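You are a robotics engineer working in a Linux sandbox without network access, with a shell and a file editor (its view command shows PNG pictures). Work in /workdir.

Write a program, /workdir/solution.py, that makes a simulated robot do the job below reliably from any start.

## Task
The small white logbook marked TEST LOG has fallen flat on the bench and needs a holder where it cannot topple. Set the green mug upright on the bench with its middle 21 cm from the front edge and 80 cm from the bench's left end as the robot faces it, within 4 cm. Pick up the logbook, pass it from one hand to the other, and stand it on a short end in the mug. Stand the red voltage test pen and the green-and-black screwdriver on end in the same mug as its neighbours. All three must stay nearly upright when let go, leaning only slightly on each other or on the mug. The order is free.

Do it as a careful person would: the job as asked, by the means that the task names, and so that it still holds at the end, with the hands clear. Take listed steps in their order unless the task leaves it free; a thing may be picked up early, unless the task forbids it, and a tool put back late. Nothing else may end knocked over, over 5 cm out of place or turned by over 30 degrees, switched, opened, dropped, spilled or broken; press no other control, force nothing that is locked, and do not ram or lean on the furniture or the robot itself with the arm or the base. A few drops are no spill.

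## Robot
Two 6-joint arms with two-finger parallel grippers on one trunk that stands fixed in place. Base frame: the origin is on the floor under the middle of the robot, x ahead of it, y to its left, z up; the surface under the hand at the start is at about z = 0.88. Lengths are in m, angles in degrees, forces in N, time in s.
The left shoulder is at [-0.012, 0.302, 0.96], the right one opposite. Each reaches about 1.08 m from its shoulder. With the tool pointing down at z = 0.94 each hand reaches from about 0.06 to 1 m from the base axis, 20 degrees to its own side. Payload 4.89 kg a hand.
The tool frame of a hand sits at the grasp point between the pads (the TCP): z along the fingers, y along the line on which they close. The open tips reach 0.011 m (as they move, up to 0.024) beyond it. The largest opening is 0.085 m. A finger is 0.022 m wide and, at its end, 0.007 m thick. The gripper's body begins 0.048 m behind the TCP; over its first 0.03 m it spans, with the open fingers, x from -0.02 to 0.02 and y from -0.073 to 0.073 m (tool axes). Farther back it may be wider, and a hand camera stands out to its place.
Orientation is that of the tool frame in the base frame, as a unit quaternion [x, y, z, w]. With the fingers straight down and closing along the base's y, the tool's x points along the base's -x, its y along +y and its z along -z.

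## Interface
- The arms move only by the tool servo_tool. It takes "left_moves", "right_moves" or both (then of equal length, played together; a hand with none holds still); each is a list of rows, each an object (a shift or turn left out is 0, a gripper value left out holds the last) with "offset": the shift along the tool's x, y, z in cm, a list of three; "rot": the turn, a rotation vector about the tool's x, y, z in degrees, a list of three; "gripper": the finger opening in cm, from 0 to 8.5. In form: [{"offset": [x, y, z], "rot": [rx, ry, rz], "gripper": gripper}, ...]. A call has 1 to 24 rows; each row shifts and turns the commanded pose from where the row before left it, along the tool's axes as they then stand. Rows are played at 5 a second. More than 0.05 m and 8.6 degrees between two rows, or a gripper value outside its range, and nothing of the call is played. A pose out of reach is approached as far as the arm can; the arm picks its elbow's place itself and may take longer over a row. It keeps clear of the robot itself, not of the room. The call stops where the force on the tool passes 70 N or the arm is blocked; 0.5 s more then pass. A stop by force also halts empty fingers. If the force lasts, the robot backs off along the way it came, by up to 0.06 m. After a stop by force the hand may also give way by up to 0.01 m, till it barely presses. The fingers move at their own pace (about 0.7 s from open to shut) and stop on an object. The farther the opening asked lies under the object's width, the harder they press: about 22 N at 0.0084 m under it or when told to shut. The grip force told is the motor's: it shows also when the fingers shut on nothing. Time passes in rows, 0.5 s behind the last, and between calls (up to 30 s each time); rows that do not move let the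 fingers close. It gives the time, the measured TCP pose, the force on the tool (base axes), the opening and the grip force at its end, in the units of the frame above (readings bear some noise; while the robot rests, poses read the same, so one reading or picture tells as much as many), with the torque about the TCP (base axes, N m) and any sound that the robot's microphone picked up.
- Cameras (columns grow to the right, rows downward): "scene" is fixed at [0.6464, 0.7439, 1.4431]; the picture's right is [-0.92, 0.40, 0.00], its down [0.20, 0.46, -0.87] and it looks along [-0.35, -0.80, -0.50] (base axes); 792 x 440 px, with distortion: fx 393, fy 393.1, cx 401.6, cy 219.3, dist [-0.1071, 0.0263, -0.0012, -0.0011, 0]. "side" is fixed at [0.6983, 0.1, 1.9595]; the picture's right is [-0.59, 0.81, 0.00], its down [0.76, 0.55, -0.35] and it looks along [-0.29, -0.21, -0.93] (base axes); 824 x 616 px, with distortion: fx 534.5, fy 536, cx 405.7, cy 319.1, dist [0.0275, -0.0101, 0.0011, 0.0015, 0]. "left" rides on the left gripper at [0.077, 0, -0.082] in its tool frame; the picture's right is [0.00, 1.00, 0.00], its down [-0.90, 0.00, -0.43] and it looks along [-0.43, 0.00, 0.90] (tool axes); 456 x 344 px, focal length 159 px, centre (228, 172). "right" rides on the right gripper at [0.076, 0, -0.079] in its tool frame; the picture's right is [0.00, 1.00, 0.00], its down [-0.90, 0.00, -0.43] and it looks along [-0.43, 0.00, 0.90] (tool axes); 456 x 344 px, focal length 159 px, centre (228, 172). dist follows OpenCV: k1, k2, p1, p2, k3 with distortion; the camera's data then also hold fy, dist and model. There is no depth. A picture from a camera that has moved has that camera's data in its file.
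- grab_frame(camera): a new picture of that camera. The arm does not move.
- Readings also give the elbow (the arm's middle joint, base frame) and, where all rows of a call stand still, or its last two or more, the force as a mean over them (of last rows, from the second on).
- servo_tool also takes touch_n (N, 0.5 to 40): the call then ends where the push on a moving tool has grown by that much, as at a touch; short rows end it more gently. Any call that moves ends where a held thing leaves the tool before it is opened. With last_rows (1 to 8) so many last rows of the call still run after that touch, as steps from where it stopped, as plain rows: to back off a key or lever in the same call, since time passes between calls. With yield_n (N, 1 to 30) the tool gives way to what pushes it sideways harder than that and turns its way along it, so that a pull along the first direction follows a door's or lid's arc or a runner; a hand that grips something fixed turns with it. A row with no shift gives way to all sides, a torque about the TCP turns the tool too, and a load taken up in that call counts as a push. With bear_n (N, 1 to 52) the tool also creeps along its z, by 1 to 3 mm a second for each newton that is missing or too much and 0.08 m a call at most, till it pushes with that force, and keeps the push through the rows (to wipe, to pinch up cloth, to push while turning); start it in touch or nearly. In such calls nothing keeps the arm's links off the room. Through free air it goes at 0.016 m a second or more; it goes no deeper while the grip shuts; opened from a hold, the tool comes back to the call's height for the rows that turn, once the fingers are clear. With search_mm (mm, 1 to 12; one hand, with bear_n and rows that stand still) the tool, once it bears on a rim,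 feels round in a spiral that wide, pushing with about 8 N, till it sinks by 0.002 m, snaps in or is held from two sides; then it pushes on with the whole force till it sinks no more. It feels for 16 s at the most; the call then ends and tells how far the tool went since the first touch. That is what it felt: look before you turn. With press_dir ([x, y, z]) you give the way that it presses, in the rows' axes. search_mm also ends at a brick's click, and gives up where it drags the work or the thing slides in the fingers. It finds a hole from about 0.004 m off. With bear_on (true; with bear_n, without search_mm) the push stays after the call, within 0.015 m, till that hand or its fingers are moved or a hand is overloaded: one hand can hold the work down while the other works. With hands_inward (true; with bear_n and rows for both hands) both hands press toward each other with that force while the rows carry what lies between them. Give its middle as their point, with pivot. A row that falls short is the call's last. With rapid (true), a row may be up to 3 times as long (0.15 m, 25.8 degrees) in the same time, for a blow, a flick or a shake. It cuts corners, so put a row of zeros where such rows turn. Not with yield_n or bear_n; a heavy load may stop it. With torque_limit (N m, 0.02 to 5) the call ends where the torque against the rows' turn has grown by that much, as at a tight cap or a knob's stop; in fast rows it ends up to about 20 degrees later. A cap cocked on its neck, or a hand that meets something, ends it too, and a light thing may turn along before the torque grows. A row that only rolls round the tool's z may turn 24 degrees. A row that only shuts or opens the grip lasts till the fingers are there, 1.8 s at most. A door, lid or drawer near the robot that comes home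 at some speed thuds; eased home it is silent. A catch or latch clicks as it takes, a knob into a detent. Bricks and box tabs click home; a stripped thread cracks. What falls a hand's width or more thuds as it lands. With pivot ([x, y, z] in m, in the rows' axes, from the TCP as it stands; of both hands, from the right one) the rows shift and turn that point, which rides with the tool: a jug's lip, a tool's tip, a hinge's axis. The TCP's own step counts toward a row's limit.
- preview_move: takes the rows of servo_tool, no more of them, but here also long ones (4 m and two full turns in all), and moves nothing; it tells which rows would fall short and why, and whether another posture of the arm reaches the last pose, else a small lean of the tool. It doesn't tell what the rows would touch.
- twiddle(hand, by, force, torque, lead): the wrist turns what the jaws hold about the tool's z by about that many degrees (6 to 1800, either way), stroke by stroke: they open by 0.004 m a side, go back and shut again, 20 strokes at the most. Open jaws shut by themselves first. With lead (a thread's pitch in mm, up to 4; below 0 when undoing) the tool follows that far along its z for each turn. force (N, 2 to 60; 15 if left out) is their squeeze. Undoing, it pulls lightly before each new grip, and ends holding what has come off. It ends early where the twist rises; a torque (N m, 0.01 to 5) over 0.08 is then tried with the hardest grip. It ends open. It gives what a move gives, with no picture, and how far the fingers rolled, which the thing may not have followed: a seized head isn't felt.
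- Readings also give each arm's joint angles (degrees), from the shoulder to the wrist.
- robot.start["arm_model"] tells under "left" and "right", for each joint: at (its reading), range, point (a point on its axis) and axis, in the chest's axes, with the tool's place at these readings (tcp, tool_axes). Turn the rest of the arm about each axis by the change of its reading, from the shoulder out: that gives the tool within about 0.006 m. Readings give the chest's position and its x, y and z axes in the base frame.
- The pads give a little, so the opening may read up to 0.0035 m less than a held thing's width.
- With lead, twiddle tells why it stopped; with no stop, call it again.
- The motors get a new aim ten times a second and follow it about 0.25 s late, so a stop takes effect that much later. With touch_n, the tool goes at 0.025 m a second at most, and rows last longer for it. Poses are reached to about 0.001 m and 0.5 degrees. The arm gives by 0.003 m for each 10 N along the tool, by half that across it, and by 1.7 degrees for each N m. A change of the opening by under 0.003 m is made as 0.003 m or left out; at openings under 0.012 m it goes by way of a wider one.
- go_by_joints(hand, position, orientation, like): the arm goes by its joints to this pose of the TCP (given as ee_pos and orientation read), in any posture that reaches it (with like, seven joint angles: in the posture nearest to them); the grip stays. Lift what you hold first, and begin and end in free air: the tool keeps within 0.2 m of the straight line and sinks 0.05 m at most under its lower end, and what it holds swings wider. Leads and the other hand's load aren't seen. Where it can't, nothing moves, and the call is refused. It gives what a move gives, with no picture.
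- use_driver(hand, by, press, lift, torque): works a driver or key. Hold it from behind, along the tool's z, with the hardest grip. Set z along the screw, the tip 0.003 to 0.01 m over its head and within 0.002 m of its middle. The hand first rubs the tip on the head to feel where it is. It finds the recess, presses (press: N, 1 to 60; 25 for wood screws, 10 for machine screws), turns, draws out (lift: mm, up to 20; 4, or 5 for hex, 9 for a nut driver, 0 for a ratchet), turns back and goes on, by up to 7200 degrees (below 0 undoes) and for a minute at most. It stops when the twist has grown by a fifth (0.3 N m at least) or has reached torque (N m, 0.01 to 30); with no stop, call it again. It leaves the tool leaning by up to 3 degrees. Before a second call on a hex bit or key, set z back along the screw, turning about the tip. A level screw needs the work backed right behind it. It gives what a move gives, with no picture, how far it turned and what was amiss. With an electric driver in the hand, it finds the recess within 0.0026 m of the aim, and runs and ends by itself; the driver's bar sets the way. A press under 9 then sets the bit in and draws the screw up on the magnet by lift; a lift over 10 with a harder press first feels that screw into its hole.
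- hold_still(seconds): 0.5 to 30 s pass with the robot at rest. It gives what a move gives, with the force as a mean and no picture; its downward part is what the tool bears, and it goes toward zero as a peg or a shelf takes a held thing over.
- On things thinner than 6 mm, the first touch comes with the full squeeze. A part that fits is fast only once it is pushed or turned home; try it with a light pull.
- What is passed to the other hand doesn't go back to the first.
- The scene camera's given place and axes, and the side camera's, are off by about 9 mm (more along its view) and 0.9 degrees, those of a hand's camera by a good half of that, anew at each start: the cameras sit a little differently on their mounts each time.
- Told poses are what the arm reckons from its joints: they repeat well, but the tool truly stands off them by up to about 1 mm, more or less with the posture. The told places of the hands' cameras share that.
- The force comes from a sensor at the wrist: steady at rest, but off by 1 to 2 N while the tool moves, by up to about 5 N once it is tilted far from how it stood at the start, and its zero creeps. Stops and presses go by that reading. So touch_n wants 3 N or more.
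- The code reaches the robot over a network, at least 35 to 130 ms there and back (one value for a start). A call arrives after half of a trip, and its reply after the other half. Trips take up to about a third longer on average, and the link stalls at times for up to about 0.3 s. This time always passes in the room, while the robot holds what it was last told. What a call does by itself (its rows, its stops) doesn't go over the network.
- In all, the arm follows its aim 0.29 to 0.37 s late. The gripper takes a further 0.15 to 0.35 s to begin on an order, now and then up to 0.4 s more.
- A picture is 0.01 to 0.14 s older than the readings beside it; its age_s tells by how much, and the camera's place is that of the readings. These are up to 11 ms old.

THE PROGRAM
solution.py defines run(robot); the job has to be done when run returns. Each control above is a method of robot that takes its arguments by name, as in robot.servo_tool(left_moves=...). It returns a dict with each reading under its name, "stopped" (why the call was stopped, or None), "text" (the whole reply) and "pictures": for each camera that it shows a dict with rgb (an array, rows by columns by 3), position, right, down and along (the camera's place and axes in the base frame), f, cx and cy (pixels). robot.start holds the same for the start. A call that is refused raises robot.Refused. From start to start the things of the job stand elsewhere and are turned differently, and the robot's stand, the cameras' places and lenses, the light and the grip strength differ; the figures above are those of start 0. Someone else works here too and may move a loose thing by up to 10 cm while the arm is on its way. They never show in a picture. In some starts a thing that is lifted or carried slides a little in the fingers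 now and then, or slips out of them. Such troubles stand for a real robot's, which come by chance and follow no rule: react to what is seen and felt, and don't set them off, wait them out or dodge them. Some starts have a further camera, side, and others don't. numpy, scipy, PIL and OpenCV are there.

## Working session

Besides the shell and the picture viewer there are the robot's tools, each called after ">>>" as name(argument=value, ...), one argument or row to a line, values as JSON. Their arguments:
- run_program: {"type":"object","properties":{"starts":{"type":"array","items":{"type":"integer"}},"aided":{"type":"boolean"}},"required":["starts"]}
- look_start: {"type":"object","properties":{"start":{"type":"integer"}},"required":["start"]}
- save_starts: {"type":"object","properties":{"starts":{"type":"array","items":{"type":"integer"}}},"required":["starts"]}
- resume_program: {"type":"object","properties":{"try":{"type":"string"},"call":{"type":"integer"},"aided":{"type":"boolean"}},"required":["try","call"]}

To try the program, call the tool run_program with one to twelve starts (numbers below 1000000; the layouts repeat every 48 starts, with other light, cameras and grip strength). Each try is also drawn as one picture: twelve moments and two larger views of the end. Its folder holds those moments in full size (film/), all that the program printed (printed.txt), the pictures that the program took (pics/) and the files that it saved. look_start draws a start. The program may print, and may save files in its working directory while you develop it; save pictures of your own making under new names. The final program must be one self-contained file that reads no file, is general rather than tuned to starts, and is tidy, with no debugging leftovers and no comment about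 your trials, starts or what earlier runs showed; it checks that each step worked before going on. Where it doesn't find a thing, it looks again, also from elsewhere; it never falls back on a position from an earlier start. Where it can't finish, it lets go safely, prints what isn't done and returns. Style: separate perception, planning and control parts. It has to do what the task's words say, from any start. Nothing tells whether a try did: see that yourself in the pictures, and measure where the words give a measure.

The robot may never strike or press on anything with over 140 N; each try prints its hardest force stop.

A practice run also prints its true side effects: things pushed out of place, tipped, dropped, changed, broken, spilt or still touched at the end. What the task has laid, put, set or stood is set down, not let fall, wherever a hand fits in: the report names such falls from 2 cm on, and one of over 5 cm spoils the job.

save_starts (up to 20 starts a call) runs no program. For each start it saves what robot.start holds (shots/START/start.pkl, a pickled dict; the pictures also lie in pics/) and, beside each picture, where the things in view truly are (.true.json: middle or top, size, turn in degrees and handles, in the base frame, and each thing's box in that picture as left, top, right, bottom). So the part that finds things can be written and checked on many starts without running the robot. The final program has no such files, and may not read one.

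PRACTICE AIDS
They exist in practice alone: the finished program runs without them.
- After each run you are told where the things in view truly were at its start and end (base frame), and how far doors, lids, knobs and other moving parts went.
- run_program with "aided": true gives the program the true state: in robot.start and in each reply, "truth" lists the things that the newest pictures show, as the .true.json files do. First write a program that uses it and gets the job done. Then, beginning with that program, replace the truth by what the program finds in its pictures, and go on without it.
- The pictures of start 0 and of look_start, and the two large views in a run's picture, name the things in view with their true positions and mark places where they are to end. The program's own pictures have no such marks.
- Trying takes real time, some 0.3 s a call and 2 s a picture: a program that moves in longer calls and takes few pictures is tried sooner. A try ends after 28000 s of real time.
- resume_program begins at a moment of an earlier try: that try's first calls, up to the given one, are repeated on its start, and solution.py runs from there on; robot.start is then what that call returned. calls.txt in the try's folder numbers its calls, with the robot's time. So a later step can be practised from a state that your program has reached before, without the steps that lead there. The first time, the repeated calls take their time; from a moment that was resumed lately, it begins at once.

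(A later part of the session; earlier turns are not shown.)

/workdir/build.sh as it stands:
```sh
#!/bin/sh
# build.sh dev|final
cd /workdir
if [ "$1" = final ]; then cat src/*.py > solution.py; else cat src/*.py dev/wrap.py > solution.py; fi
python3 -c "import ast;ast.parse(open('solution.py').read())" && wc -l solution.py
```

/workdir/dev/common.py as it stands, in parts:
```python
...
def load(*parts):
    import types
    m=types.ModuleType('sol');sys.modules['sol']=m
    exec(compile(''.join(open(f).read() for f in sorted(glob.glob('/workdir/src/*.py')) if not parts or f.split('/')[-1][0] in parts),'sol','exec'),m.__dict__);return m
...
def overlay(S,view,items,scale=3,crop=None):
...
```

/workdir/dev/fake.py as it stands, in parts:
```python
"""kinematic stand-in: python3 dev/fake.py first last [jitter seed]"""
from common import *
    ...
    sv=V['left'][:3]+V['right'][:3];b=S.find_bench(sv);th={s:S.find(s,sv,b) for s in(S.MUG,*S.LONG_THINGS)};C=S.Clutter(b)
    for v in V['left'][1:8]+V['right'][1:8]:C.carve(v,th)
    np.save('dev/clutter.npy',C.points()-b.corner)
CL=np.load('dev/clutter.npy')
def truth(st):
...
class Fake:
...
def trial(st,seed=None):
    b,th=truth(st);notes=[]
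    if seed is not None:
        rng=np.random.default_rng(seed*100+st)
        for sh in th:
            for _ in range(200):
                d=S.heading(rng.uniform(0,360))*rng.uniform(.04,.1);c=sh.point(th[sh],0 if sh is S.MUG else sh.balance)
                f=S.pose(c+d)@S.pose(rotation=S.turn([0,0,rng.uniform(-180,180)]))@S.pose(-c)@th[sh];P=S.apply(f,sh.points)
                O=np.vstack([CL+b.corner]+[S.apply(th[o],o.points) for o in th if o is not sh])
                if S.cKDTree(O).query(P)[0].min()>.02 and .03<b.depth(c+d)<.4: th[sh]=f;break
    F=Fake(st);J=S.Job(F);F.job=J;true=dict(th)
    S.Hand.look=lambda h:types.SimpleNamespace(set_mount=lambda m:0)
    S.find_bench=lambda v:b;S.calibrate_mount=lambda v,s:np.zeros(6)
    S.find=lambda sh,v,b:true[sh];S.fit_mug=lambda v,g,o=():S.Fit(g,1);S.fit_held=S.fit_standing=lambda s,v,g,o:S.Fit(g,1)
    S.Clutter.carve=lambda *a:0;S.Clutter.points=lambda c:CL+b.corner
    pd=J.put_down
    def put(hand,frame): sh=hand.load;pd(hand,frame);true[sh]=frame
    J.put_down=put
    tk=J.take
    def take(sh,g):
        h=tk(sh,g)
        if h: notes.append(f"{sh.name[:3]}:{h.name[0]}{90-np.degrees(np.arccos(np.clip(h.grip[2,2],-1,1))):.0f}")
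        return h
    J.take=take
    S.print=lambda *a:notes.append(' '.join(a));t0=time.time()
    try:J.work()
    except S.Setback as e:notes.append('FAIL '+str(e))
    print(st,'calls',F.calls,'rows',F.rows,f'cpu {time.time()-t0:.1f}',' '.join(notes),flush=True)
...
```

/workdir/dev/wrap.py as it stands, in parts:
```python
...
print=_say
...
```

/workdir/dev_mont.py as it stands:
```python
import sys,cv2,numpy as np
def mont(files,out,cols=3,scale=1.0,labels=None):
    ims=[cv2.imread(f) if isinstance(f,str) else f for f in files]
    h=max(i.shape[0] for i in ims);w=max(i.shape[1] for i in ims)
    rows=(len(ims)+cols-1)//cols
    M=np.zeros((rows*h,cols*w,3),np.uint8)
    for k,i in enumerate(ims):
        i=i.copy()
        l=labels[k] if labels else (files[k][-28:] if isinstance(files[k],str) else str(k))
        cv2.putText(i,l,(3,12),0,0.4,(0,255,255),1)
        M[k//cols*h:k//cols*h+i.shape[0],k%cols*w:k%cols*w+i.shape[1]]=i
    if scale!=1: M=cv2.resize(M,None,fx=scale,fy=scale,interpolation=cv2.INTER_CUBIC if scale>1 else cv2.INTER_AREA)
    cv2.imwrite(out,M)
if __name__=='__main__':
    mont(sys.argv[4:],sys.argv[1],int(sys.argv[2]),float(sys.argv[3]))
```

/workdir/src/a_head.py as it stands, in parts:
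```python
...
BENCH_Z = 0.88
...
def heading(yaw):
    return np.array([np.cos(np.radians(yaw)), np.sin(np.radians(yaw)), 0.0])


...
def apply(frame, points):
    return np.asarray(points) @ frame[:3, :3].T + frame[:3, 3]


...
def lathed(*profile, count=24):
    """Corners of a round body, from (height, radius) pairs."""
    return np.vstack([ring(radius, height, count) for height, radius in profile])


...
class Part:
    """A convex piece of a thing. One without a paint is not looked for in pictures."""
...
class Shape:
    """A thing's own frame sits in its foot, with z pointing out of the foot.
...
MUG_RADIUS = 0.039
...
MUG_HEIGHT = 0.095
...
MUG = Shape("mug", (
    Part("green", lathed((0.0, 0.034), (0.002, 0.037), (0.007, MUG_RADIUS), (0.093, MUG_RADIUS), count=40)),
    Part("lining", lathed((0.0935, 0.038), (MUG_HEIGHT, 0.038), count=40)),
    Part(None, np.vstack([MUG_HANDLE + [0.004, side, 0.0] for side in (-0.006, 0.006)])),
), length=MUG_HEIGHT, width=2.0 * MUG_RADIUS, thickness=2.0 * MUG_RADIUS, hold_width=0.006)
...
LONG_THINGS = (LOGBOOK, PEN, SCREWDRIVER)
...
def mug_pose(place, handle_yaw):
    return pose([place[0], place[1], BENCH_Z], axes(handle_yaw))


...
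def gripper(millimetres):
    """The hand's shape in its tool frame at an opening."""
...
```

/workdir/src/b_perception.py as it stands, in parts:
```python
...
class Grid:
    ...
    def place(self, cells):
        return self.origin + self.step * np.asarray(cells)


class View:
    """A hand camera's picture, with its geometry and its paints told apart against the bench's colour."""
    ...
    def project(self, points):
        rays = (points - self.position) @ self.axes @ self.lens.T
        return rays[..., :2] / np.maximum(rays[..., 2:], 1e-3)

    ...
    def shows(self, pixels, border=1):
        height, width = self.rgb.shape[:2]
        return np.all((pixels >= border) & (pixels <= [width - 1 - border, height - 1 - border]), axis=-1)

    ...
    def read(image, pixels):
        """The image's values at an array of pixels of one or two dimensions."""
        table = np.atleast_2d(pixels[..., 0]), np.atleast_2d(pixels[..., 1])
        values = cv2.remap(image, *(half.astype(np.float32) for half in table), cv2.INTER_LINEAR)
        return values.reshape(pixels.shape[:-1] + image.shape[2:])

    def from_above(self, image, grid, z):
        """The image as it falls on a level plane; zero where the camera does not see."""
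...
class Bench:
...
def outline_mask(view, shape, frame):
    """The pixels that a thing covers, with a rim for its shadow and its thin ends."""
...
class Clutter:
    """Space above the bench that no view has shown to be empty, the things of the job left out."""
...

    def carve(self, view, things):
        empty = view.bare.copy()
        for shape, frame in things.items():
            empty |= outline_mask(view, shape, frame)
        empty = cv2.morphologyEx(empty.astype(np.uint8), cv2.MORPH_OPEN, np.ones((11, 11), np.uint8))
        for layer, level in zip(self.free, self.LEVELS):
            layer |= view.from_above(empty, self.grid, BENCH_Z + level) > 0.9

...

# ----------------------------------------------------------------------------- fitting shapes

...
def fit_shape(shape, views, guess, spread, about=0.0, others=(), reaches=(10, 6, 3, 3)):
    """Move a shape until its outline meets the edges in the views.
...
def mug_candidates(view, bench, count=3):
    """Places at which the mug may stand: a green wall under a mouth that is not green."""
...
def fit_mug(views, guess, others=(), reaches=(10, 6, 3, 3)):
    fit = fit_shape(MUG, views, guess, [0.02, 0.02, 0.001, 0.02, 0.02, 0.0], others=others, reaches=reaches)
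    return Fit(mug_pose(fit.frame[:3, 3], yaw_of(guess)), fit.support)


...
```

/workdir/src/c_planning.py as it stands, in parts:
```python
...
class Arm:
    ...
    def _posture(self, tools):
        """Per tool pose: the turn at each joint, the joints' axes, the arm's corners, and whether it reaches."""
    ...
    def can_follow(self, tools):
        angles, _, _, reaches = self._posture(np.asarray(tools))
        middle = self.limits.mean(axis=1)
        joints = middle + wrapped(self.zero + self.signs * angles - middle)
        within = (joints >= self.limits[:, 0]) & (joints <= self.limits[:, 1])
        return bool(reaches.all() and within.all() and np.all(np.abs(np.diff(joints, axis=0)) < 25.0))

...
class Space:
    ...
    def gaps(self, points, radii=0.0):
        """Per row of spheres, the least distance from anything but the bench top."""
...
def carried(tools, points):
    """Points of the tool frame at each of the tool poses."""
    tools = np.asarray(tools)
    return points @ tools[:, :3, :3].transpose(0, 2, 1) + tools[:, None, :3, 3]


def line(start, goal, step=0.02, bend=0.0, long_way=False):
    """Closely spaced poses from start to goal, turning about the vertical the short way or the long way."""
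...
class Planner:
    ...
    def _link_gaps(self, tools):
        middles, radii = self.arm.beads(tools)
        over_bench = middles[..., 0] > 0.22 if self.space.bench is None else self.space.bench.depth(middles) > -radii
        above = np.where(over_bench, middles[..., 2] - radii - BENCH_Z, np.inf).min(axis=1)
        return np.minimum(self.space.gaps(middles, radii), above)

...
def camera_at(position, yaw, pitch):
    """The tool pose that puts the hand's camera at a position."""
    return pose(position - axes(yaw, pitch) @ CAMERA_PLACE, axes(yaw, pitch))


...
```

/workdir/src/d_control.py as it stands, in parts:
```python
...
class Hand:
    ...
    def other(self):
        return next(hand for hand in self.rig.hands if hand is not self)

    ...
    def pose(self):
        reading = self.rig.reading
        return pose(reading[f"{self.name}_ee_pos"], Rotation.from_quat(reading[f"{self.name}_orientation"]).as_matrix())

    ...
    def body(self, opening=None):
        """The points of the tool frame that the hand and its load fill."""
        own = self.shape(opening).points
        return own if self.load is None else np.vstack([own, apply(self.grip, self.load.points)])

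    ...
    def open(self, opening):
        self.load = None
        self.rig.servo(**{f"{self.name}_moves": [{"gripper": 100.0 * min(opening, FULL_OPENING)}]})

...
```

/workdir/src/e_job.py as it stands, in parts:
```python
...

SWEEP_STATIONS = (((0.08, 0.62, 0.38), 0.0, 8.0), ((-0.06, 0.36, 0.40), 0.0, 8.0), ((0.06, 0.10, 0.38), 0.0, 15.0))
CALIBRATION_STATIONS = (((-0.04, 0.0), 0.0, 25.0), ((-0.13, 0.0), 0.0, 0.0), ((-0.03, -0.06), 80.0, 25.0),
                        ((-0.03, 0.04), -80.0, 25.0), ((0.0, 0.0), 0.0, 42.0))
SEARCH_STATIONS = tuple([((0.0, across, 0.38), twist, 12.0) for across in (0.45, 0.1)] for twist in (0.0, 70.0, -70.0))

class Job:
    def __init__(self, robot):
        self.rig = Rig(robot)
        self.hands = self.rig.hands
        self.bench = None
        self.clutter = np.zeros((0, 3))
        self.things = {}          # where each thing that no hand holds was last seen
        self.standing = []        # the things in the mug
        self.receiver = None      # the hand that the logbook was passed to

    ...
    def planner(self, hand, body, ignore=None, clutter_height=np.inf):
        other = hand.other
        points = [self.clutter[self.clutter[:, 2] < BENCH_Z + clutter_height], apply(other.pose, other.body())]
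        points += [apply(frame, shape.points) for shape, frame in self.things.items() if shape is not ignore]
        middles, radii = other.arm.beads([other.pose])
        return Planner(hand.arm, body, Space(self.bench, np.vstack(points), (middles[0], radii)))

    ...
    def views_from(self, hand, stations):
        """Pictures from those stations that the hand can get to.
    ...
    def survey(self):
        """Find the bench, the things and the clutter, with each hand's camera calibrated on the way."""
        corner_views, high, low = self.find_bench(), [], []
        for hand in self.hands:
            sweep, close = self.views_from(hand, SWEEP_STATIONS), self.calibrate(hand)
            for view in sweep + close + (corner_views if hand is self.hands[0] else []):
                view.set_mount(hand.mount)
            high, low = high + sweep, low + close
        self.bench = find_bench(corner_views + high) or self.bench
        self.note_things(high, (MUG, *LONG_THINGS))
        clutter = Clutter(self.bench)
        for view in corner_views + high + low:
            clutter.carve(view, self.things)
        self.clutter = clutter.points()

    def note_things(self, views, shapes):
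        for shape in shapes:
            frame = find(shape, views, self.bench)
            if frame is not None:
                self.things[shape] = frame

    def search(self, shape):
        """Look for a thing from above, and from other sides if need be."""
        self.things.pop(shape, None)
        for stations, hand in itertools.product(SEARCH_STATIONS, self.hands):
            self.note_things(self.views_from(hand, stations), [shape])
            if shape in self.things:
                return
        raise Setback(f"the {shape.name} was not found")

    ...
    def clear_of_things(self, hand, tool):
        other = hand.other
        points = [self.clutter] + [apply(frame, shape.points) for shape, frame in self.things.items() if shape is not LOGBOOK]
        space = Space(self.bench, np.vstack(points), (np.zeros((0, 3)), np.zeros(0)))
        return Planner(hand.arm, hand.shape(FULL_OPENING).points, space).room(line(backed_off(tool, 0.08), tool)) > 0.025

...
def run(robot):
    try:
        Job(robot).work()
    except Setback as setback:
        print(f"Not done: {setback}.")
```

>>> run_program(
  starts=[0,1],
  aided=true,
)

```text
start 0: the program ran to its end; ended at 359 s after 187 calls; force stops 0; side effects: none; picture: runs/006_start0/film.png
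truly, at the start (base frame, m): mug middle [0.441, -0.455, 0.927], turned -38.0 degrees; repair bench top top [0.73, -0.05, 0.88], turned -90.0 degrees; fire test logbook middle [0.45, 0.212, 0.886], turned 81.0 degrees; voltage test pen middle [0.579, 0.325, 0.888], turned 164.0 degrees; cross screwdriver middle [0.443, -0.239, 0.895], turned 26.0 degrees; amber bulb middle [0.73, -0.53, 0.938], turned 90.0 degrees; sleeved wire splice middle [0.725, -0.37, 0.883], turned 85.0 degrees; cable lug middle [0.7, -0.164, 0.886], turned 99.0 degrees; sleeved wire splice middle [0.77, -0.38, 0.883], turned 94.0 degrees; daylight bulb middle [0.73, -0.61, 0.938], turned 90.0 degrees; cable lug middle [0.745, -0.152, 0.886], turned 92.0 degrees; shrinker lid middle [0.901, -0.343, 0.966], turned to -0.0 degrees (shut 0.0, open 100.0); crimping lever middle [0.933, -0.174, 1.143], turned to -0.0 degrees (shut 0.0, open 75.0); sleeve shrinker dial middle [0.888, -0.46, 0.95], turned to 0.0 degrees (shut 0.0, open 120.0); dead battery tub middle [0.647, -0.665, 0.918], turned 90.0 degrees; cable lug middle [0.79, -0.14, 0.886], turned 85.0 degrees
truly, at the end (base frame, m): mug middle [0.441, -0.455, 0.927], turned -38.0 degrees; repair bench top top [0.73, -0.05, 0.88], turned -90.0 degrees; fire test logbook middle [0.45, 0.212, 0.886], turned 81.0 degrees; voltage test pen middle [0.579, 0.325, 0.888], turned 164.0 degrees; cross screwdriver middle [0.443, -0.239, 0.895], turned 26.0 degrees; penlight cell middle [0.5, 0.61, 0.886], turned 170.0 degrees; guest room remote middle [0.54, 0.68, 0.892], turned -90.0 degrees; amber bulb middle [0.73, -0.53, 0.938], turned 90.0 degrees; voltage test pen switch middle [0.626, 0.311, 0.899], turned to -20.0 degrees (shut -20.0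, open 20.0); dead battery tub middle [0.647, -0.665, 0.918], turned 90.0 degrees; daylight bulb middle [0.73, -0.61, 0.938], turned 90.0 degrees
truly, parts that move: shrinker lid turns from 0 (shut) to 100 (open) degrees: -0 at the start, -0 to -0 on the way, -0 at the end; crimping lever turns from 0 (shut) to 75 (open) degrees: -0 at the start, -0 to -0 on the way, -0 at the end; sleeve shrinker dial turns from 0 (shut) to 120 (open) degrees: 0 at the start, 0 to 0 on the way, 0 at the end; remote battery bay spring contact slides from 0 (shut) to 8 (open) mm: -0 at the start, -0 to -0 on the way, -0 at the end; guest room smoke alarm test key slides from 0 (shut) to 3 (open) mm: -0 at the start, -0 to -0 on the way, -0 at the end; smoke alarm battery bay spring contact slides from 0 (shut) to 6 (open) mm: -0 at the start, -0 to -0 on the way, -0 at the end; guest room remote power key slides from 0 (shut) to 3 (open) mm: -0 at the start, -0 to -0 on the way, -0 at the end; remote tester switch turns from -20 (shut) to 20 (open) degrees: -20 at the start, -20 to -20 on the way, -20 at the end
Setback: the mug was not found.
Setback: the mug was not found.
Setback: the mug was not found.
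Setback: the mug was not found.
Setback: the mug was not found.
Not done: too many setbacks.
calls 187 time 359.1

start 1: the program ran to its end; ended at 91 s after 49 calls; force stops 0; side effects: shop mug is still touched; picture: runs/006_start1/film.png
truly, at the start (base frame, m): mug middle [0.503, -0.262, 0.927], turned -175.0 degrees; repair bench top top [0.78, -0.05, 0.88], turned -90.0 degrees; fire test logbook middle [0.584, 0.335, 0.886], turned 59.0 degrees; voltage test pen middle [0.781, 0.253, 0.888], turned 60.0 degrees; cross screwdriver middle [0.441, 0.066, 0.895], turned 114.0 degrees; voltage test pen switch middle [0.756, 0.209, 0.899], turned to -20.0 degrees (shut -20.0, open 20.0); cartridge fuse middle [0.74, 0.134, 0.89], turned 78.0 degrees; cartridge fuse middle [0.75, 0.034, 0.89], turned 98.0 degrees
truly, at the end (base frame, m): mug middle [0.503, -0.261, 0.947], turned -175.0 degrees; repair bench top top [0.78, -0.05, 0.88], turned -90.0 degrees; fire test logbook middle [0.584, 0.335, 0.886], turned 59.0 degrees; voltage test pen middle [0.781, 0.253, 0.888], turned 60.0 degrees; cross screwdriver middle [0.441, 0.066, 0.895], turned 114.0 degrees; cable lug middle [0.75, -0.164, 0.886], turned 99.0 degrees; cable lug middle [0.795, -0.152, 0.886], turned 92.0 degrees; sleeved wire splice middle [0.775, -0.37, 0.883], turned 85.0 degrees; cable lug middle [0.84, -0.14, 0.886], turned 85.0 degrees; sleeved wire splice middle [0.82, -0.38, 0.883], turned 94.0 degrees; cartridge fuse middle [0.75, 0.034, 0.89], turned 98.0 degrees; penlight cell middle [0.55, 0.61, 0.886], turned 170.0 degrees; fuse tester switch middle [0.825, 0.029, 0.915], turned to -20.0 degrees (shut -20.0, open 20.0); amber bulb middle [0.78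, -0.53, 0.938], turned 90.0 degrees; remote battery bay spring contact middle [0.566, 0.68, 0.908], slid to -0.0 (shut 0.0, open 0.008); cartridge fuse middle [0.74, 0.134, 0.89], turned 78.0 degrees
truly, parts that move: voltage test pen switch turns from -20 (shut) to 20 (open) degrees: -20 at the start, -20 to -20 on the way, -20 at the end; remote battery bay spring contact slides from 0 (shut) to 8 (open) mm: -0 at the start, -0 to -0 on the way, -0 at the end; guest room remote power key slides from 0 (shut) to 3 (open) mm: -0 at the start, -0 to -0 on the way, -0 at the end; guest room smoke alarm test key slides from 0 (shut) to 3 (open) mm: -0 at the start, -0 to -0 on the way, -0 at the end; remote tester switch turns from -20 (shut) to 20 (open) degrees: -20 at the start, -20 to -20 on the way, -20 at the end; smoke alarm battery bay spring contact slides from 0 (shut) to 6 (open) mm: -0 at the start, -0 to -0 on the way, -0 at the end; guest room hair dryer reset key slides from 0 (shut) to 3 (open) mm: -0 at the start, -0 to -0 on the way, -0 at the end; hair dryer fan turns from 0 (shut) to 360 (open) degrees: 0 at the start, 0 to 0 on the way, 0 at the end
Setback: the right arm has no free way.
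Not done: the right arm has no free way.
calls 49 time 90.7
```

```bash
cd /workdir; head -45 runs/006_start0/trace.txt | cut -c1-150 | grep -v grab_frame; echo; tail -22 runs/006_start1/trace.txt | cut -c1-200; grep -E "find|calib" runs/006_start1/trace.txt | grep -v "^[0-9]"
cat >> dev/common.py <<'E'
from scipy.spatial.transform import Rotation as R
def runlog(run):
    """start, list of (n, name, kw, reply, last reading)"""
    st,log=pickle.load(open(f'/workdir/runs/{run}/log.pkl','rb'));out=[];last=st
    for n,(name,kw,rep) in enumerate(log,1):
        if 'left_ee_pos' in rep:last=rep
        out.append((n,name,kw,rep,last))
    return st,out
def mounts(run):
    import re
    m=[np.array(eval(re.search(r'\[.*\]',l).group()))*[1e-3,1e-3,1e-3,1,1,1] for l in open(f'/workdir/runs/{run}/trace.txt') if 'calibrate_mount [' in l]
    return dict(zip(('left','right'),m[:2]))
def hpose(S,l,h):return S.pose(l[h+'_ee_pos'],R.from_quat(l[h+'_orientation']).as_matrix())
def views(S,run,only=None):
    st,log=runlog(run);M=mounts(run);V={}
    for n,name,kw,rep,l in log:
        if name=='grab_frame' and (only is None or n in only):
            c=kw['camera'];p=dict(rep['pictures'][c]);p['rgb']=cv2.imdecode(p['rgb'],1)
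            v=S.View(p,M.get(c,np.zeros(6)),[(S.gripper(round(1000*min(l[h+'_gripper_width'],.085))),hpose(S,l,h)) for h in('left','right')]);v.truth={t['name']:t for t in rep['truth']};v.cam=c;V[n]=v
    return V
def bgr(v):return np.ascontiguousarray(v.rgb[...,::-1].astype('u1'))
E
```

```text
1 t2 R travel<park<find_bench [0.42, -0.48, 1.24] w85.2 F[0.1, 0.0, -0.5] 
2 t6 L travel<find_bench<survey [0.565, 0.579, 1.227] w85.2 F[0.3, 0.2, -0.7] 
4 t8 L views_from<survey [0.708, 0.672, 1.17] w85.2 F[0.1, 0.3, -0.5] 
6 t11 L views_from<survey [0.566, 0.412, 1.188] w85.2 F[0.2, 0.9, 0.0] 
8 t14 L views_from<survey [0.676, 0.152, 1.163] w85.2 F[0.3, 1.7, -1.2] 
10 t16 L views_from<calibrate<survey [0.559, 0.222, 1.054] w85.2 F[0.6, -0.2, 0.2] 
12 t18 L views_from<calibrate<survey [0.509, 0.222, 1.079] w85.2 F[0.3, 0.2, -0.6] 
14 t22 L views_from<calibrate<survey [0.539, 0.196, 1.054] w85.2 F[0.3, 2.2, -0.4] 
16 t28 L views_from<calibrate<survey [0.538, 0.226, 1.054] w85.2 F[-0.3, -0.8, 0.7] 
17 t29 L views_from<calibrate<survey [0.538, 0.226, 1.054] w85.2 F[1.1, -1.1, 0.1] 
19 t33 L views_from<calibrate<survey [0.566, 0.223, 1.049] w85.2 F[-0.4, 0.5, -0.2] 
     calibrate_mount [-3.7, -0.2, -0.9, 0.3, 0.2, -0.1] cpu 0.4
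21 t36 L travel<park<views_from [0.42, 0.48, 1.24] w85.2 F[0.0, -0.1, -2.0] 
22 t39 R views_from<survey [0.708, -0.568, 1.17] w85.2 F[-0.3, 0.6, 0.1] 
24 t42 R views_from<survey [0.568, -0.308, 1.188] w85.2 F[-0.4, -0.1, 0.4] 
26 t44 R views_from<calibrate<survey [0.557, -0.119, 1.054] w85.2 F[-0.6, 0.9, 0.3] 
28 t46 R views_from<calibrate<survey [0.51, -0.118, 1.079] w85.2 F[0.3, -0.2, 0.0] 
30 t50 R views_from<calibrate<survey [0.539, -0.094, 1.054] w85.2 F[0.5, 0.5, -0.5] 
32 t56 R views_from<calibrate<survey [0.539, -0.121, 1.054] w85.2 F[-0.9, 0.1, 0.7] 
33 t57 R views_from<calibrate<survey [0.538, -0.124, 1.054] w85.2 F[-1.2, -0.2, 0.7] 
35 t60 R views_from<calibrate<survey [0.566, -0.118, 1.048] w85.2 F[-0.5, 2.7, 0.4] 
     calibrate_mount [-0.3, 1.4, -9.3, -0.6, 0.0, 0.4] cpu 0.3
     find mug None cpu 0.2
     find logbook err [-0.8, 0.2, 0.1] true tilt 0 yaw 81.0 age 0 cpu 0.6
     find test pen err [-0.9, 0.8, 0.5] true tilt 0 yaw 164.0 age 0 cpu 0.5
     find screwdriver err [1.1, -0.7, 0.4] true tilt 0 yaw 26.0 age 0 cpu 1.3
37 t67 R travel<park<views_from [0.42, -0.481, 1.239] w85.2 F[0.3, 0.0, 0.0] 
38 t69 L views_from<search<take [0.621, 0.502, 1.165] w85.2 F[-0.7, 0.9, -0.7] 

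34 t66 L views_from<search<take [0.669, 0.5, 1.163] w85.3 F[2.0, 0.4, -0.1] 
35 grab_frame {'camera': 'left'} look<views_from<search
36 t69 L views_from<search<take [0.667, 0.149, 1.166] w85.3 F[2.0, 0.3, 0.9] 
37 grab_frame {'camera': 'left'} look<views_from<search
     find mug None cpu 0.1
38 t73 L travel<park<views_from [0.42, 0.48, 1.24] w85.3 F[0.5, 0.7, 1.0] 
39 t75 R views_from<search<take [0.67, -0.4, 1.165] w85.3 F[0.1, 0.0, -0.2] 
40 grab_frame {'camera': 'right'} look<views_from<search
41 t78 R views_from<search<take [0.668, -0.05, 1.166] w85.3 F[0.0, 0.2, -0.1] 
42 grab_frame {'camera': 'right'} look<views_from<search
     find mug err [-1.7, 0.0] true tilt 0 yaw -175.0 age 0 cpu 0.1
43 t82 R travel<take<place_mug [0.518, -0.224, 1.041] w32.5 F[0.5, -0.1, 0.2] 
44 grab_frame {'camera': 'right'} look<take<place_mug
     find mug err [-1.8, -0.3] true tilt 0 yaw -175.0 age 0 cpu 0.1
45 t83 R move<take<place_mug [0.517, -0.224, 1.042] w32.5 F[0.5, 0.0, -0.2] 
46 t88 R feel<take<place_mug [0.517, -0.224, 0.972] w32.5 F[0.4, 0.1, -0.2] 
47 grab_frame {'camera': 'right'} look<take<place_mug
     find mug err [-1.7, -0.2] true tilt 0 yaw -175.0 age 0 cpu 0.1
48 t89 R close_on<take<place_mug [0.517, -0.224, 0.972] w5.2 F[0.2, -0.6, 0.6] 
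49 t91 R move<take<place_mug [0.517, -0.224, 0.992] w5.2 F[0.1, 0.1, -3.2] 
   Setback: the right arm has no free way.
   Not done: the right arm has no free way.
     calibrate_mount [-4.5, 0.5, 1.3, 0.5, -0.3, -0.2] cpu 0.4
     calibrate_mount [-0.2, -1.3, 1.1, -0.3, -0.2, -0.1] cpu 0.4
     find mug None cpu 0.1
     find logbook err [1.1, -1.3, -0.2] true tilt 0 yaw 59.0 age 0 cpu 0.3
     find test pen err [-1.0, 1.1, 0.1] true tilt 0 yaw 60.0 age 0 cpu 0.3
     find screwdriver err [1.0, -3.8, 0.7] true tilt 0 yaw 114.0 age 0 cpu 0.9
     find mug None cpu 0.1
     find mug err [-1.7, 0.0] true tilt 0 yaw -175.0 age 0 cpu 0.1
     find mug err [-1.8, -0.3] true tilt 0 yaw -175.0 age 0 cpu 0.1
     find mug err [-1.7, -0.2] true tilt 0 yaw -175.0 age 0 cpu 0.1
```

```bash
cd /workdir; cat > dev/t1.py <<'E'
from common import *
S=load();ims=[]
for run,ns in(('006_start0',(23,25,43,45)),('006_start1',(23,25))):
    V=views(S,run,ns)
    for n,v in V.items():
        b=S.Bench(np.array(v.truth.get('x',[.35 if run[-1]=='0' else .4,.85,.88])),0.)
        c=S.mug_candidates(v,b);fs=[S.fit_mug([v],S.mug_pose(p,0),reaches=(5,3,3)) for p in c];print(run,n,c,[round(f.support,2) for f in fs],v.truth.get('mug',{}).get('centre'))
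        ims+= [overlay(S,v,[(S.MUG,f.frame) for f in fs[:1]],1),(np.dstack([v.paint['lining'],v.paint['green'],~v.bare*0.6])*255).astype('u1')]
mont(ims,'v/a.png',4)
E
timeout 100 python3 dev/t1.py
```

```text
006_start0 23 [] [] [0.441, -0.455, 0.927]
006_start0 25 [array([ 0.43, -0.44,  0.88])] [np.float64(0.42)] [0.441, -0.455, 0.927]
006_start1 23 [array([ 0.51, -0.27,  0.88]), array([ 0.43, -0.28,  0.88])] [np.float64(0.64), np.float64(0.07)] [0.503, -0.262, 0.927]
006_start1 25 [array([ 0.52, -0.27,  0.88])] [np.float64(0.6)] [0.503, -0.262, 0.927]
```

View /workdir/v/a.png

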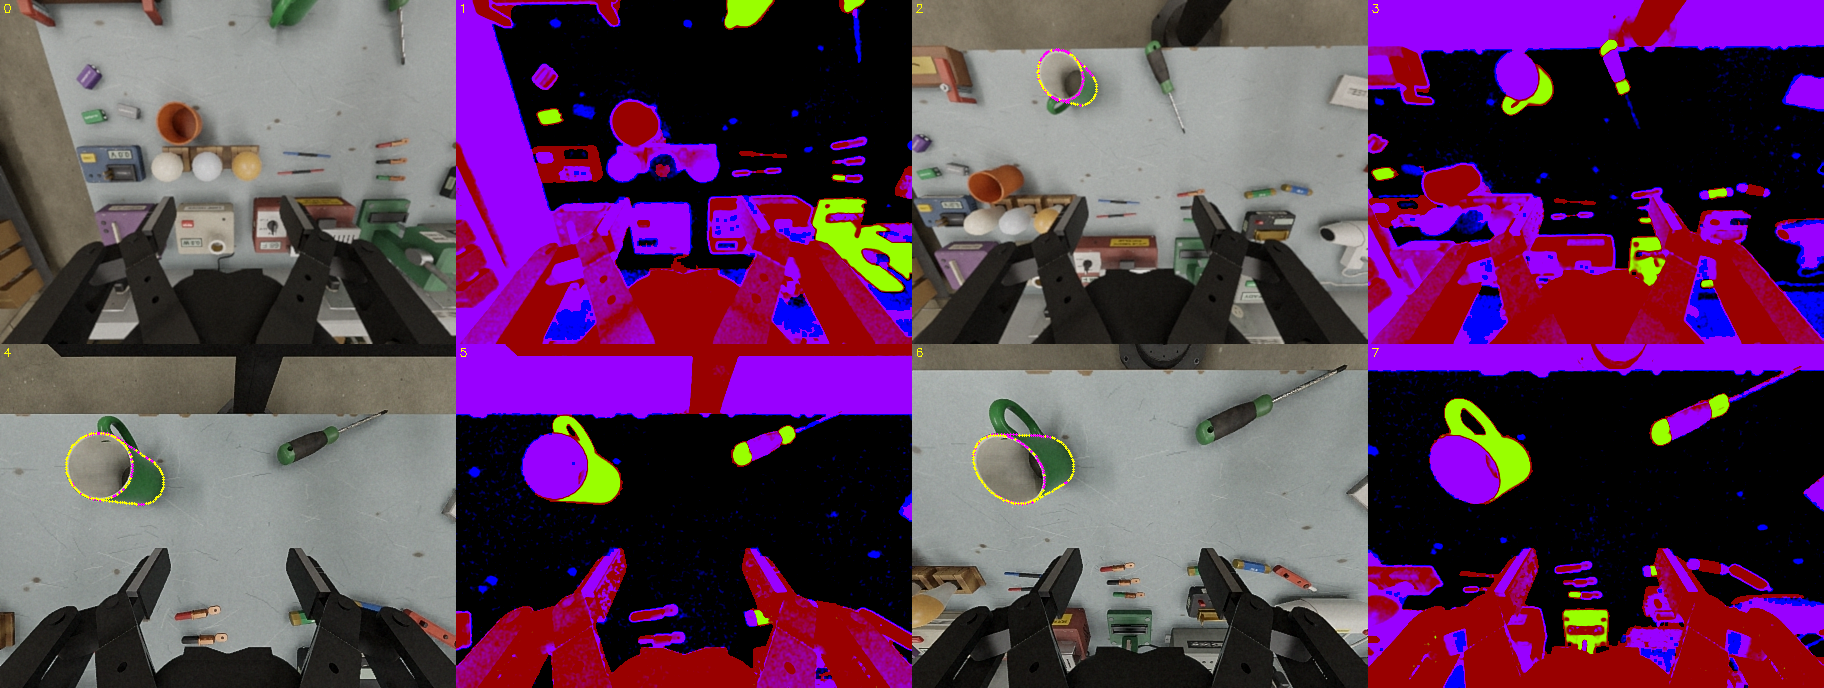

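```bash
cd /workdir; cat > dev/t1.py <<'E'
from common import *
S=load();VV=[]
for run in('006_start0','006_start1'):
    V=views(S,run,range(20,50))
    for n,v in V.items():
        t=v.truth.get('mug')
        if t and t['centre'][2]<.93:
            f=S.mug_pose(np.array(t['centre'])-0.019*S.heading(t['yaw']),t['yaw'])
            if v.shows(v.project(S.apply(f,S.MUG.parts[0].corners))).all() and np.linalg.norm(v.position-f[:3,3])<.55: VV.append((v,f))
print(len(VV))
def test(r,z0,z1,R=.039,zg=.09,foot=((0.0, 0.034), (0.002, 0.037),(0.007,None))):
    M=S.Shape('m',(S.Part('green',S.lathed(*[(h,q or R) for h,q in foot],(zg,R),count=40)),S.Part('lining',S.lathed((z0,r),(z1,r),count=40))))
    fs=[S.fit_shape(M,[v],f,[.02,.02,.001,.02,.02,0],reaches=(4,3)) for v,f in VV]
    return np.round([f.support for f in fs],2),np.round([np.linalg.norm(a.frame[:2,3]-f[:2,3])*1e3 for a,(v,f) in zip(fs,VV)],1)
for a in((.038,.0935,.095,.039,.093),(.0385,.0945,.095),(.0375,.0945,.095),(.037,.0945,.095),(.0375,.0935,.095),(.0385,.0935,.095),(.0375,.0955,.096),(.0375,.0945,.095,.038),(.0375,.0945,.095,.0385)):
    s,e=test(*a);print(a,s.mean().round(3),s,e.mean().round(2))
mont([overlay(S,v,[(S.MUG,S.fit_mug([v],f).frame)],6,600) for v,f in VV[-6:]],'v/a.png',3)
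st,log=runlog('006_start1')
from fake import Fake
F=Fake(1);J=S.Job(F);J.rig.reading=log[20][4];J.bench=S.Bench(np.array([.4,.85,.88]),0.);h=J.hands[1]
for (back,across,height),tw,p in S.SWEEP_STATIONS:
    tool=S.camera_at(J.goal+[back,-across,height],180,p);P=J.planner(h,h.body());path=S.line(h.pose,tool)
    print(h.arm.can_follow(path),P.space.gaps(S.carried(path,P.body)).min(),P._link_gaps(path).min(),h.arm._posture(path)[0][[0,-1]]*h.arm.signs+h.arm.zero)
E
timeout 300 python3 dev/t1.py
```

```text
11
(0.038, 0.0935, 0.095, 0.039, 0.093) 0.554 [0.42 0.38 0.48 0.63 0.55 0.6  0.66 0.59 0.64 0.51 0.63] 2.06
(0.0385, 0.0945, 0.095) 0.518 [0.41 0.35 0.43 0.59 0.54 0.6  0.58 0.52 0.55 0.55 0.58] 1.87
(0.0375, 0.0945, 0.095) 0.581 [0.47 0.42 0.46 0.66 0.61 0.67 0.7  0.6  0.67 0.58 0.55] 2.62
(0.037, 0.0945, 0.095) 0.572 [0.54 0.43 0.41 0.63 0.6  0.65 0.69 0.6  0.67 0.56 0.51] 2.43
(0.0375, 0.0935, 0.095) 0.676 [0.51 0.48 0.46 0.75 0.74 0.77 0.85 0.72 0.82 0.66 0.68] 2.69
(0.0385, 0.0935, 0.095) 0.656 [0.48 0.44 0.52 0.78 0.69 0.76 0.76 0.67 0.66 0.73 0.73] 1.92
(0.0375, 0.0955, 0.096) 0.572 [0.43 0.41 0.46 0.64 0.61 0.65 0.72 0.61 0.68 0.58 0.5 ] 2.35
(0.0375, 0.0945, 0.095, 0.038) 0.588 [0.46 0.44 0.46 0.67 0.61 0.64 0.71 0.67 0.67 0.56 0.58] 2.55
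(0.0375, 0.0945, 0.095, 0.0385) 0.588 [0.45 0.44 0.46 0.67 0.63 0.65 0.72 0.65 0.67 0.56 0.57] 2.62
True 0.04 0.04 [[ -1.48  14.64  64.69  71.43  90.31 358.65]
 [-22.01  38.02  33.07  63.68  92.99 338.18]]
True 0.04 0.04 [[ -1.48  14.64  64.69  71.43  90.31 358.65]
 [ -2.35  13.45  66.35  71.81  90.33 357.67]]
False 0.04 0.04 [[ -1.48  14.64  64.69  71.43  90.31 358.65]
 [ 17.54  56.92  -0.01  42.58  85.53  16.97]]
```

View /workdir/v/a.png

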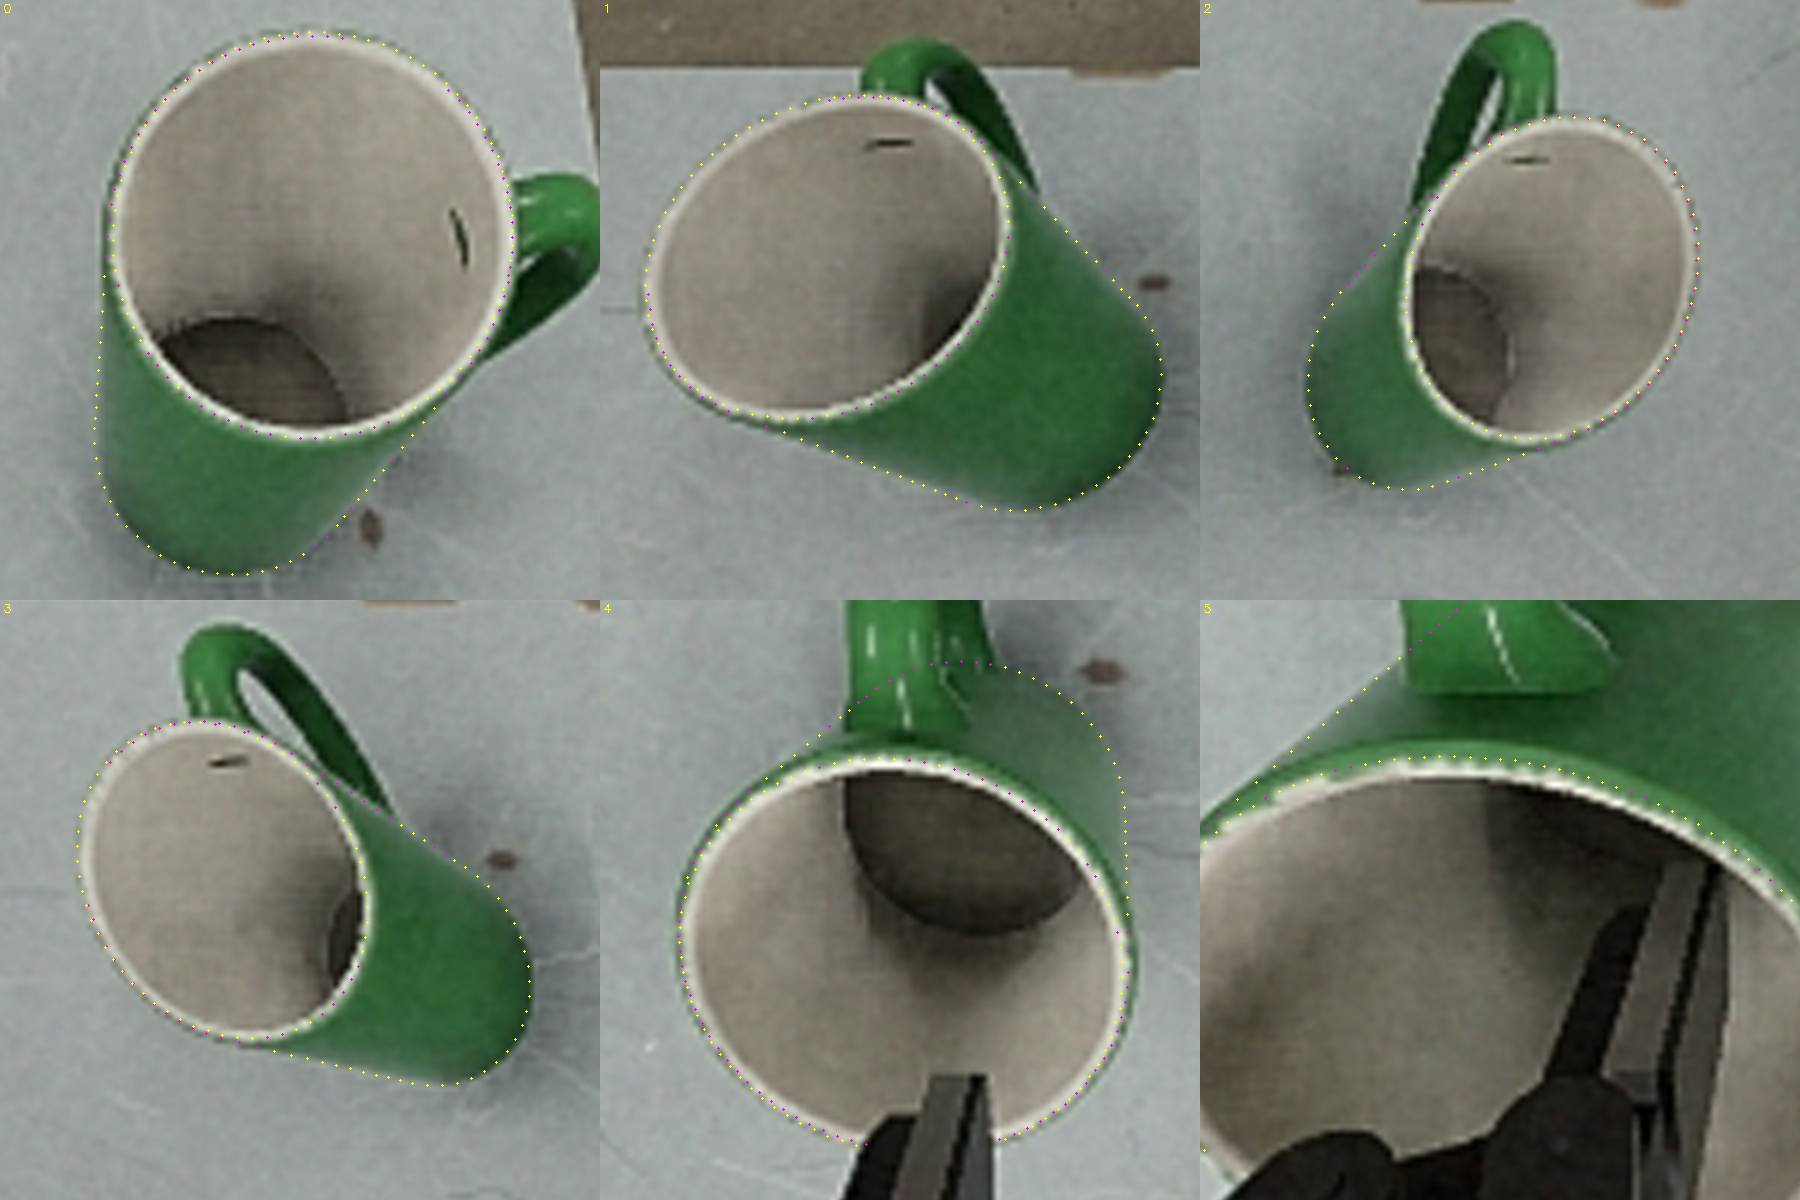

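```bash
cd /workdir; python3 - <<'E'
p='/workdir/src/a_head.py';s=open(p).read()
s=s.replace('''(0.007, MUG_RADIUS), (0.093, MUG_RADIUS), count=40)),
    Part("lining", lathed((0.0935, 0.038), (MUG_HEIGHT, 0.038), count=40)),
''','''(0.007, MUG_RADIUS), (0.089, MUG_RADIUS), count=40)),
    Part(None, lathed((0.0895, 0.0405), (0.092, 0.0405))),
    Part("lining", lathed((0.0938, 0.0376), (MUG_HEIGHT, 0.0376), count=40)),
''')
open(p,'w').write(s)
p='/workdir/src/e_job.py';s=open(p).read()
s=s.replace("SWEEP_STATIONS = (((0.08, 0.62, 0.38), 0.0, 8.0), ((-0.06, 0.36, 0.40), 0.0, 8.0), ((0.06, 0.10, 0.38), 0.0, 15.0))","SWEEP_STATIONS = (((0.04, 0.62, 0.38), 0.0, 14.0), ((-0.06, 0.36, 0.40), 0.0, 8.0), ((-0.02, 0.12, 0.35), 0.0, 10.0))")
s=s.replace("[((0.0, across, 0.38), twist, 12.0) for across in (0.45, 0.1)]","[((-0.03, across, 0.35), twist, 14.0) for across in (0.45, 0.12)]")
s=s.replace('''        self.clutter = np.zeros((0, 3))
''','''        self.clutter = None
''')
s=s.replace('''        points = [self.clutter[self.clutter[:, 2] < BENCH_Z + clutter_height], apply(other.pose, other.body())]''','''        points = [apply(other.pose, other.body())] + ([self.clutter.points(clutter_height)] if self.clutter else [])''')
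s=s.replace('''        self.note_things(high, (MUG, *LONG_THINGS))
        clutter = Clutter(self.bench)
        for view in corner_views + high + low:
            clutter.carve(view, self.things)
        self.clutter = clutter.points()
''','''        self.note_things(high, (MUG, *LONG_THINGS))
        self.note_things(low, [shape for shape in (MUG, *LONG_THINGS) if shape not in self.things])
        self.clutter = Clutter(self.bench)
        self.clutter.carve(corner_views + high + low, self.things)
''')
s=s.replace('''            self.note_things(self.views_from(hand, stations), [shape])
            if shape in self.things:
''','''            views = self.views_from(hand, stations)
            self.note_things(views, [shape])
            if shape in self.things:
                self.clutter.carve(views, self.things)
''')
s=s.replace("points = [self.clutter] + [apply","points = [self.clutter.points()] + [apply")
open(p,'w').write(s)
p='/workdir/src/b_perception.py';s=open(p).read()
i=s.index('    def carve(self');j=s.index('# ----------------------------------------------------------------------------- fitting')
s=s[:i]+'''    def carve(self, views, things):
        for view in views:
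            empty = np.any([view.bare, *(outline_mask(view, *thing) for thing in things.items())], axis=0)
            empty = cv2.morphologyEx(empty.astype(np.uint8), cv2.MORPH_OPEN, np.ones((11, 11), np.uint8))
            for layer, level in zip(self.free, self.LEVELS):
                layer |= view.from_above(empty, self.grid, BENCH_Z + level) > 0.9

    def points(self, below=np.inf):
        """The unseen cells that hang together with the bench, the overhangs of round bodies included."""
        solid = ~self.free[self.LEVELS < below]
        for level in range(1, len(solid)):
            under = solid[level - 1].astype(np.uint8)
            solid[level] &= (cv2.dilate(under, np.ones((5, 5), np.uint8)) if level < 3 else under) > 0
        cells = np.argwhere(solid)
        return np.column_stack([self.grid.place(cells[:, 1:]), BENCH_Z + 0.005 + self.LEVELS[cells[:, 0]]])


'''+s[j:]
open(p,'w').write(s)
p='dev/fake.py';s=open(p).read()
s=s.replace("S.Clutter.points=lambda c:CL+b.corner","S.Clutter.points=lambda c,below=9:CL[CL[:,2]<below+.005]+b.corner").replace("    for v in V['left'][1:8]+V['right'][1:8]:C.carve(v,th)","    C.carve(V['left'][1:8]+V['right'][1:8],th)")
open(p,'w').write(s)
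E
cat > dev/t1.py <<'E'
from common import *
S=load();VV=[]
for run in('006_start0','006_start1'):
    V=views(S,run,range(20,50))
    for n,v in V.items():
        t=v.truth.get('mug')
        if t and t['centre'][2]<.93:
            f=S.mug_pose(np.array(t['centre'])-0.019*S.heading(t['yaw']),t['yaw'])
            if v.shows(v.project(S.apply(f,S.MUG.parts[0].corners))).all() and np.linalg.norm(v.position-f[:3,3])<.55:
                a=S.fit_mug([v],f);print(run,n,round(a.support,2),(a.frame-f)[:2,3]*1e3)
E
timeout 300 python3 dev/t1.py; timeout 100 python3 dev/fake.py 0 3; ./build.sh dev
```

```text
006_start0 25 0.64 [3.87 0.66]
006_start0 44 0.62 [ 2.24 -0.68]
006_start1 21 0.79 [-3.3   0.64]
006_start1 23 0.88 [-1.76 -2.52]
006_start1 25 0.88 [-0.83 -2.05]
006_start1 30 0.93 [-1.45 -2.51]
006_start1 32 0.96 [-2.18 -2.57]
006_start1 40 0.91 [-2.9   1.54]
006_start1 42 0.92 [-1.53 -2.57]
006_start1 44 0.83 [-0.6  -1.14]
006_start1 47 0.75 [-2.18 -0.14]
0 calls 98 rows 929 cpu 1.8 mug:r90 log:l45 tes:l32 scr:r45
1 calls 110 rows 1080 cpu 2.4 mug:r90 log:l45 tes:l0 Setback: the test pen had to be moved first. tes:l45 scr:l45
2 calls 99 rows 974 cpu 2.0 mug:r90 log:l45 tes:l32 scr:r45
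1599 solution.py
```

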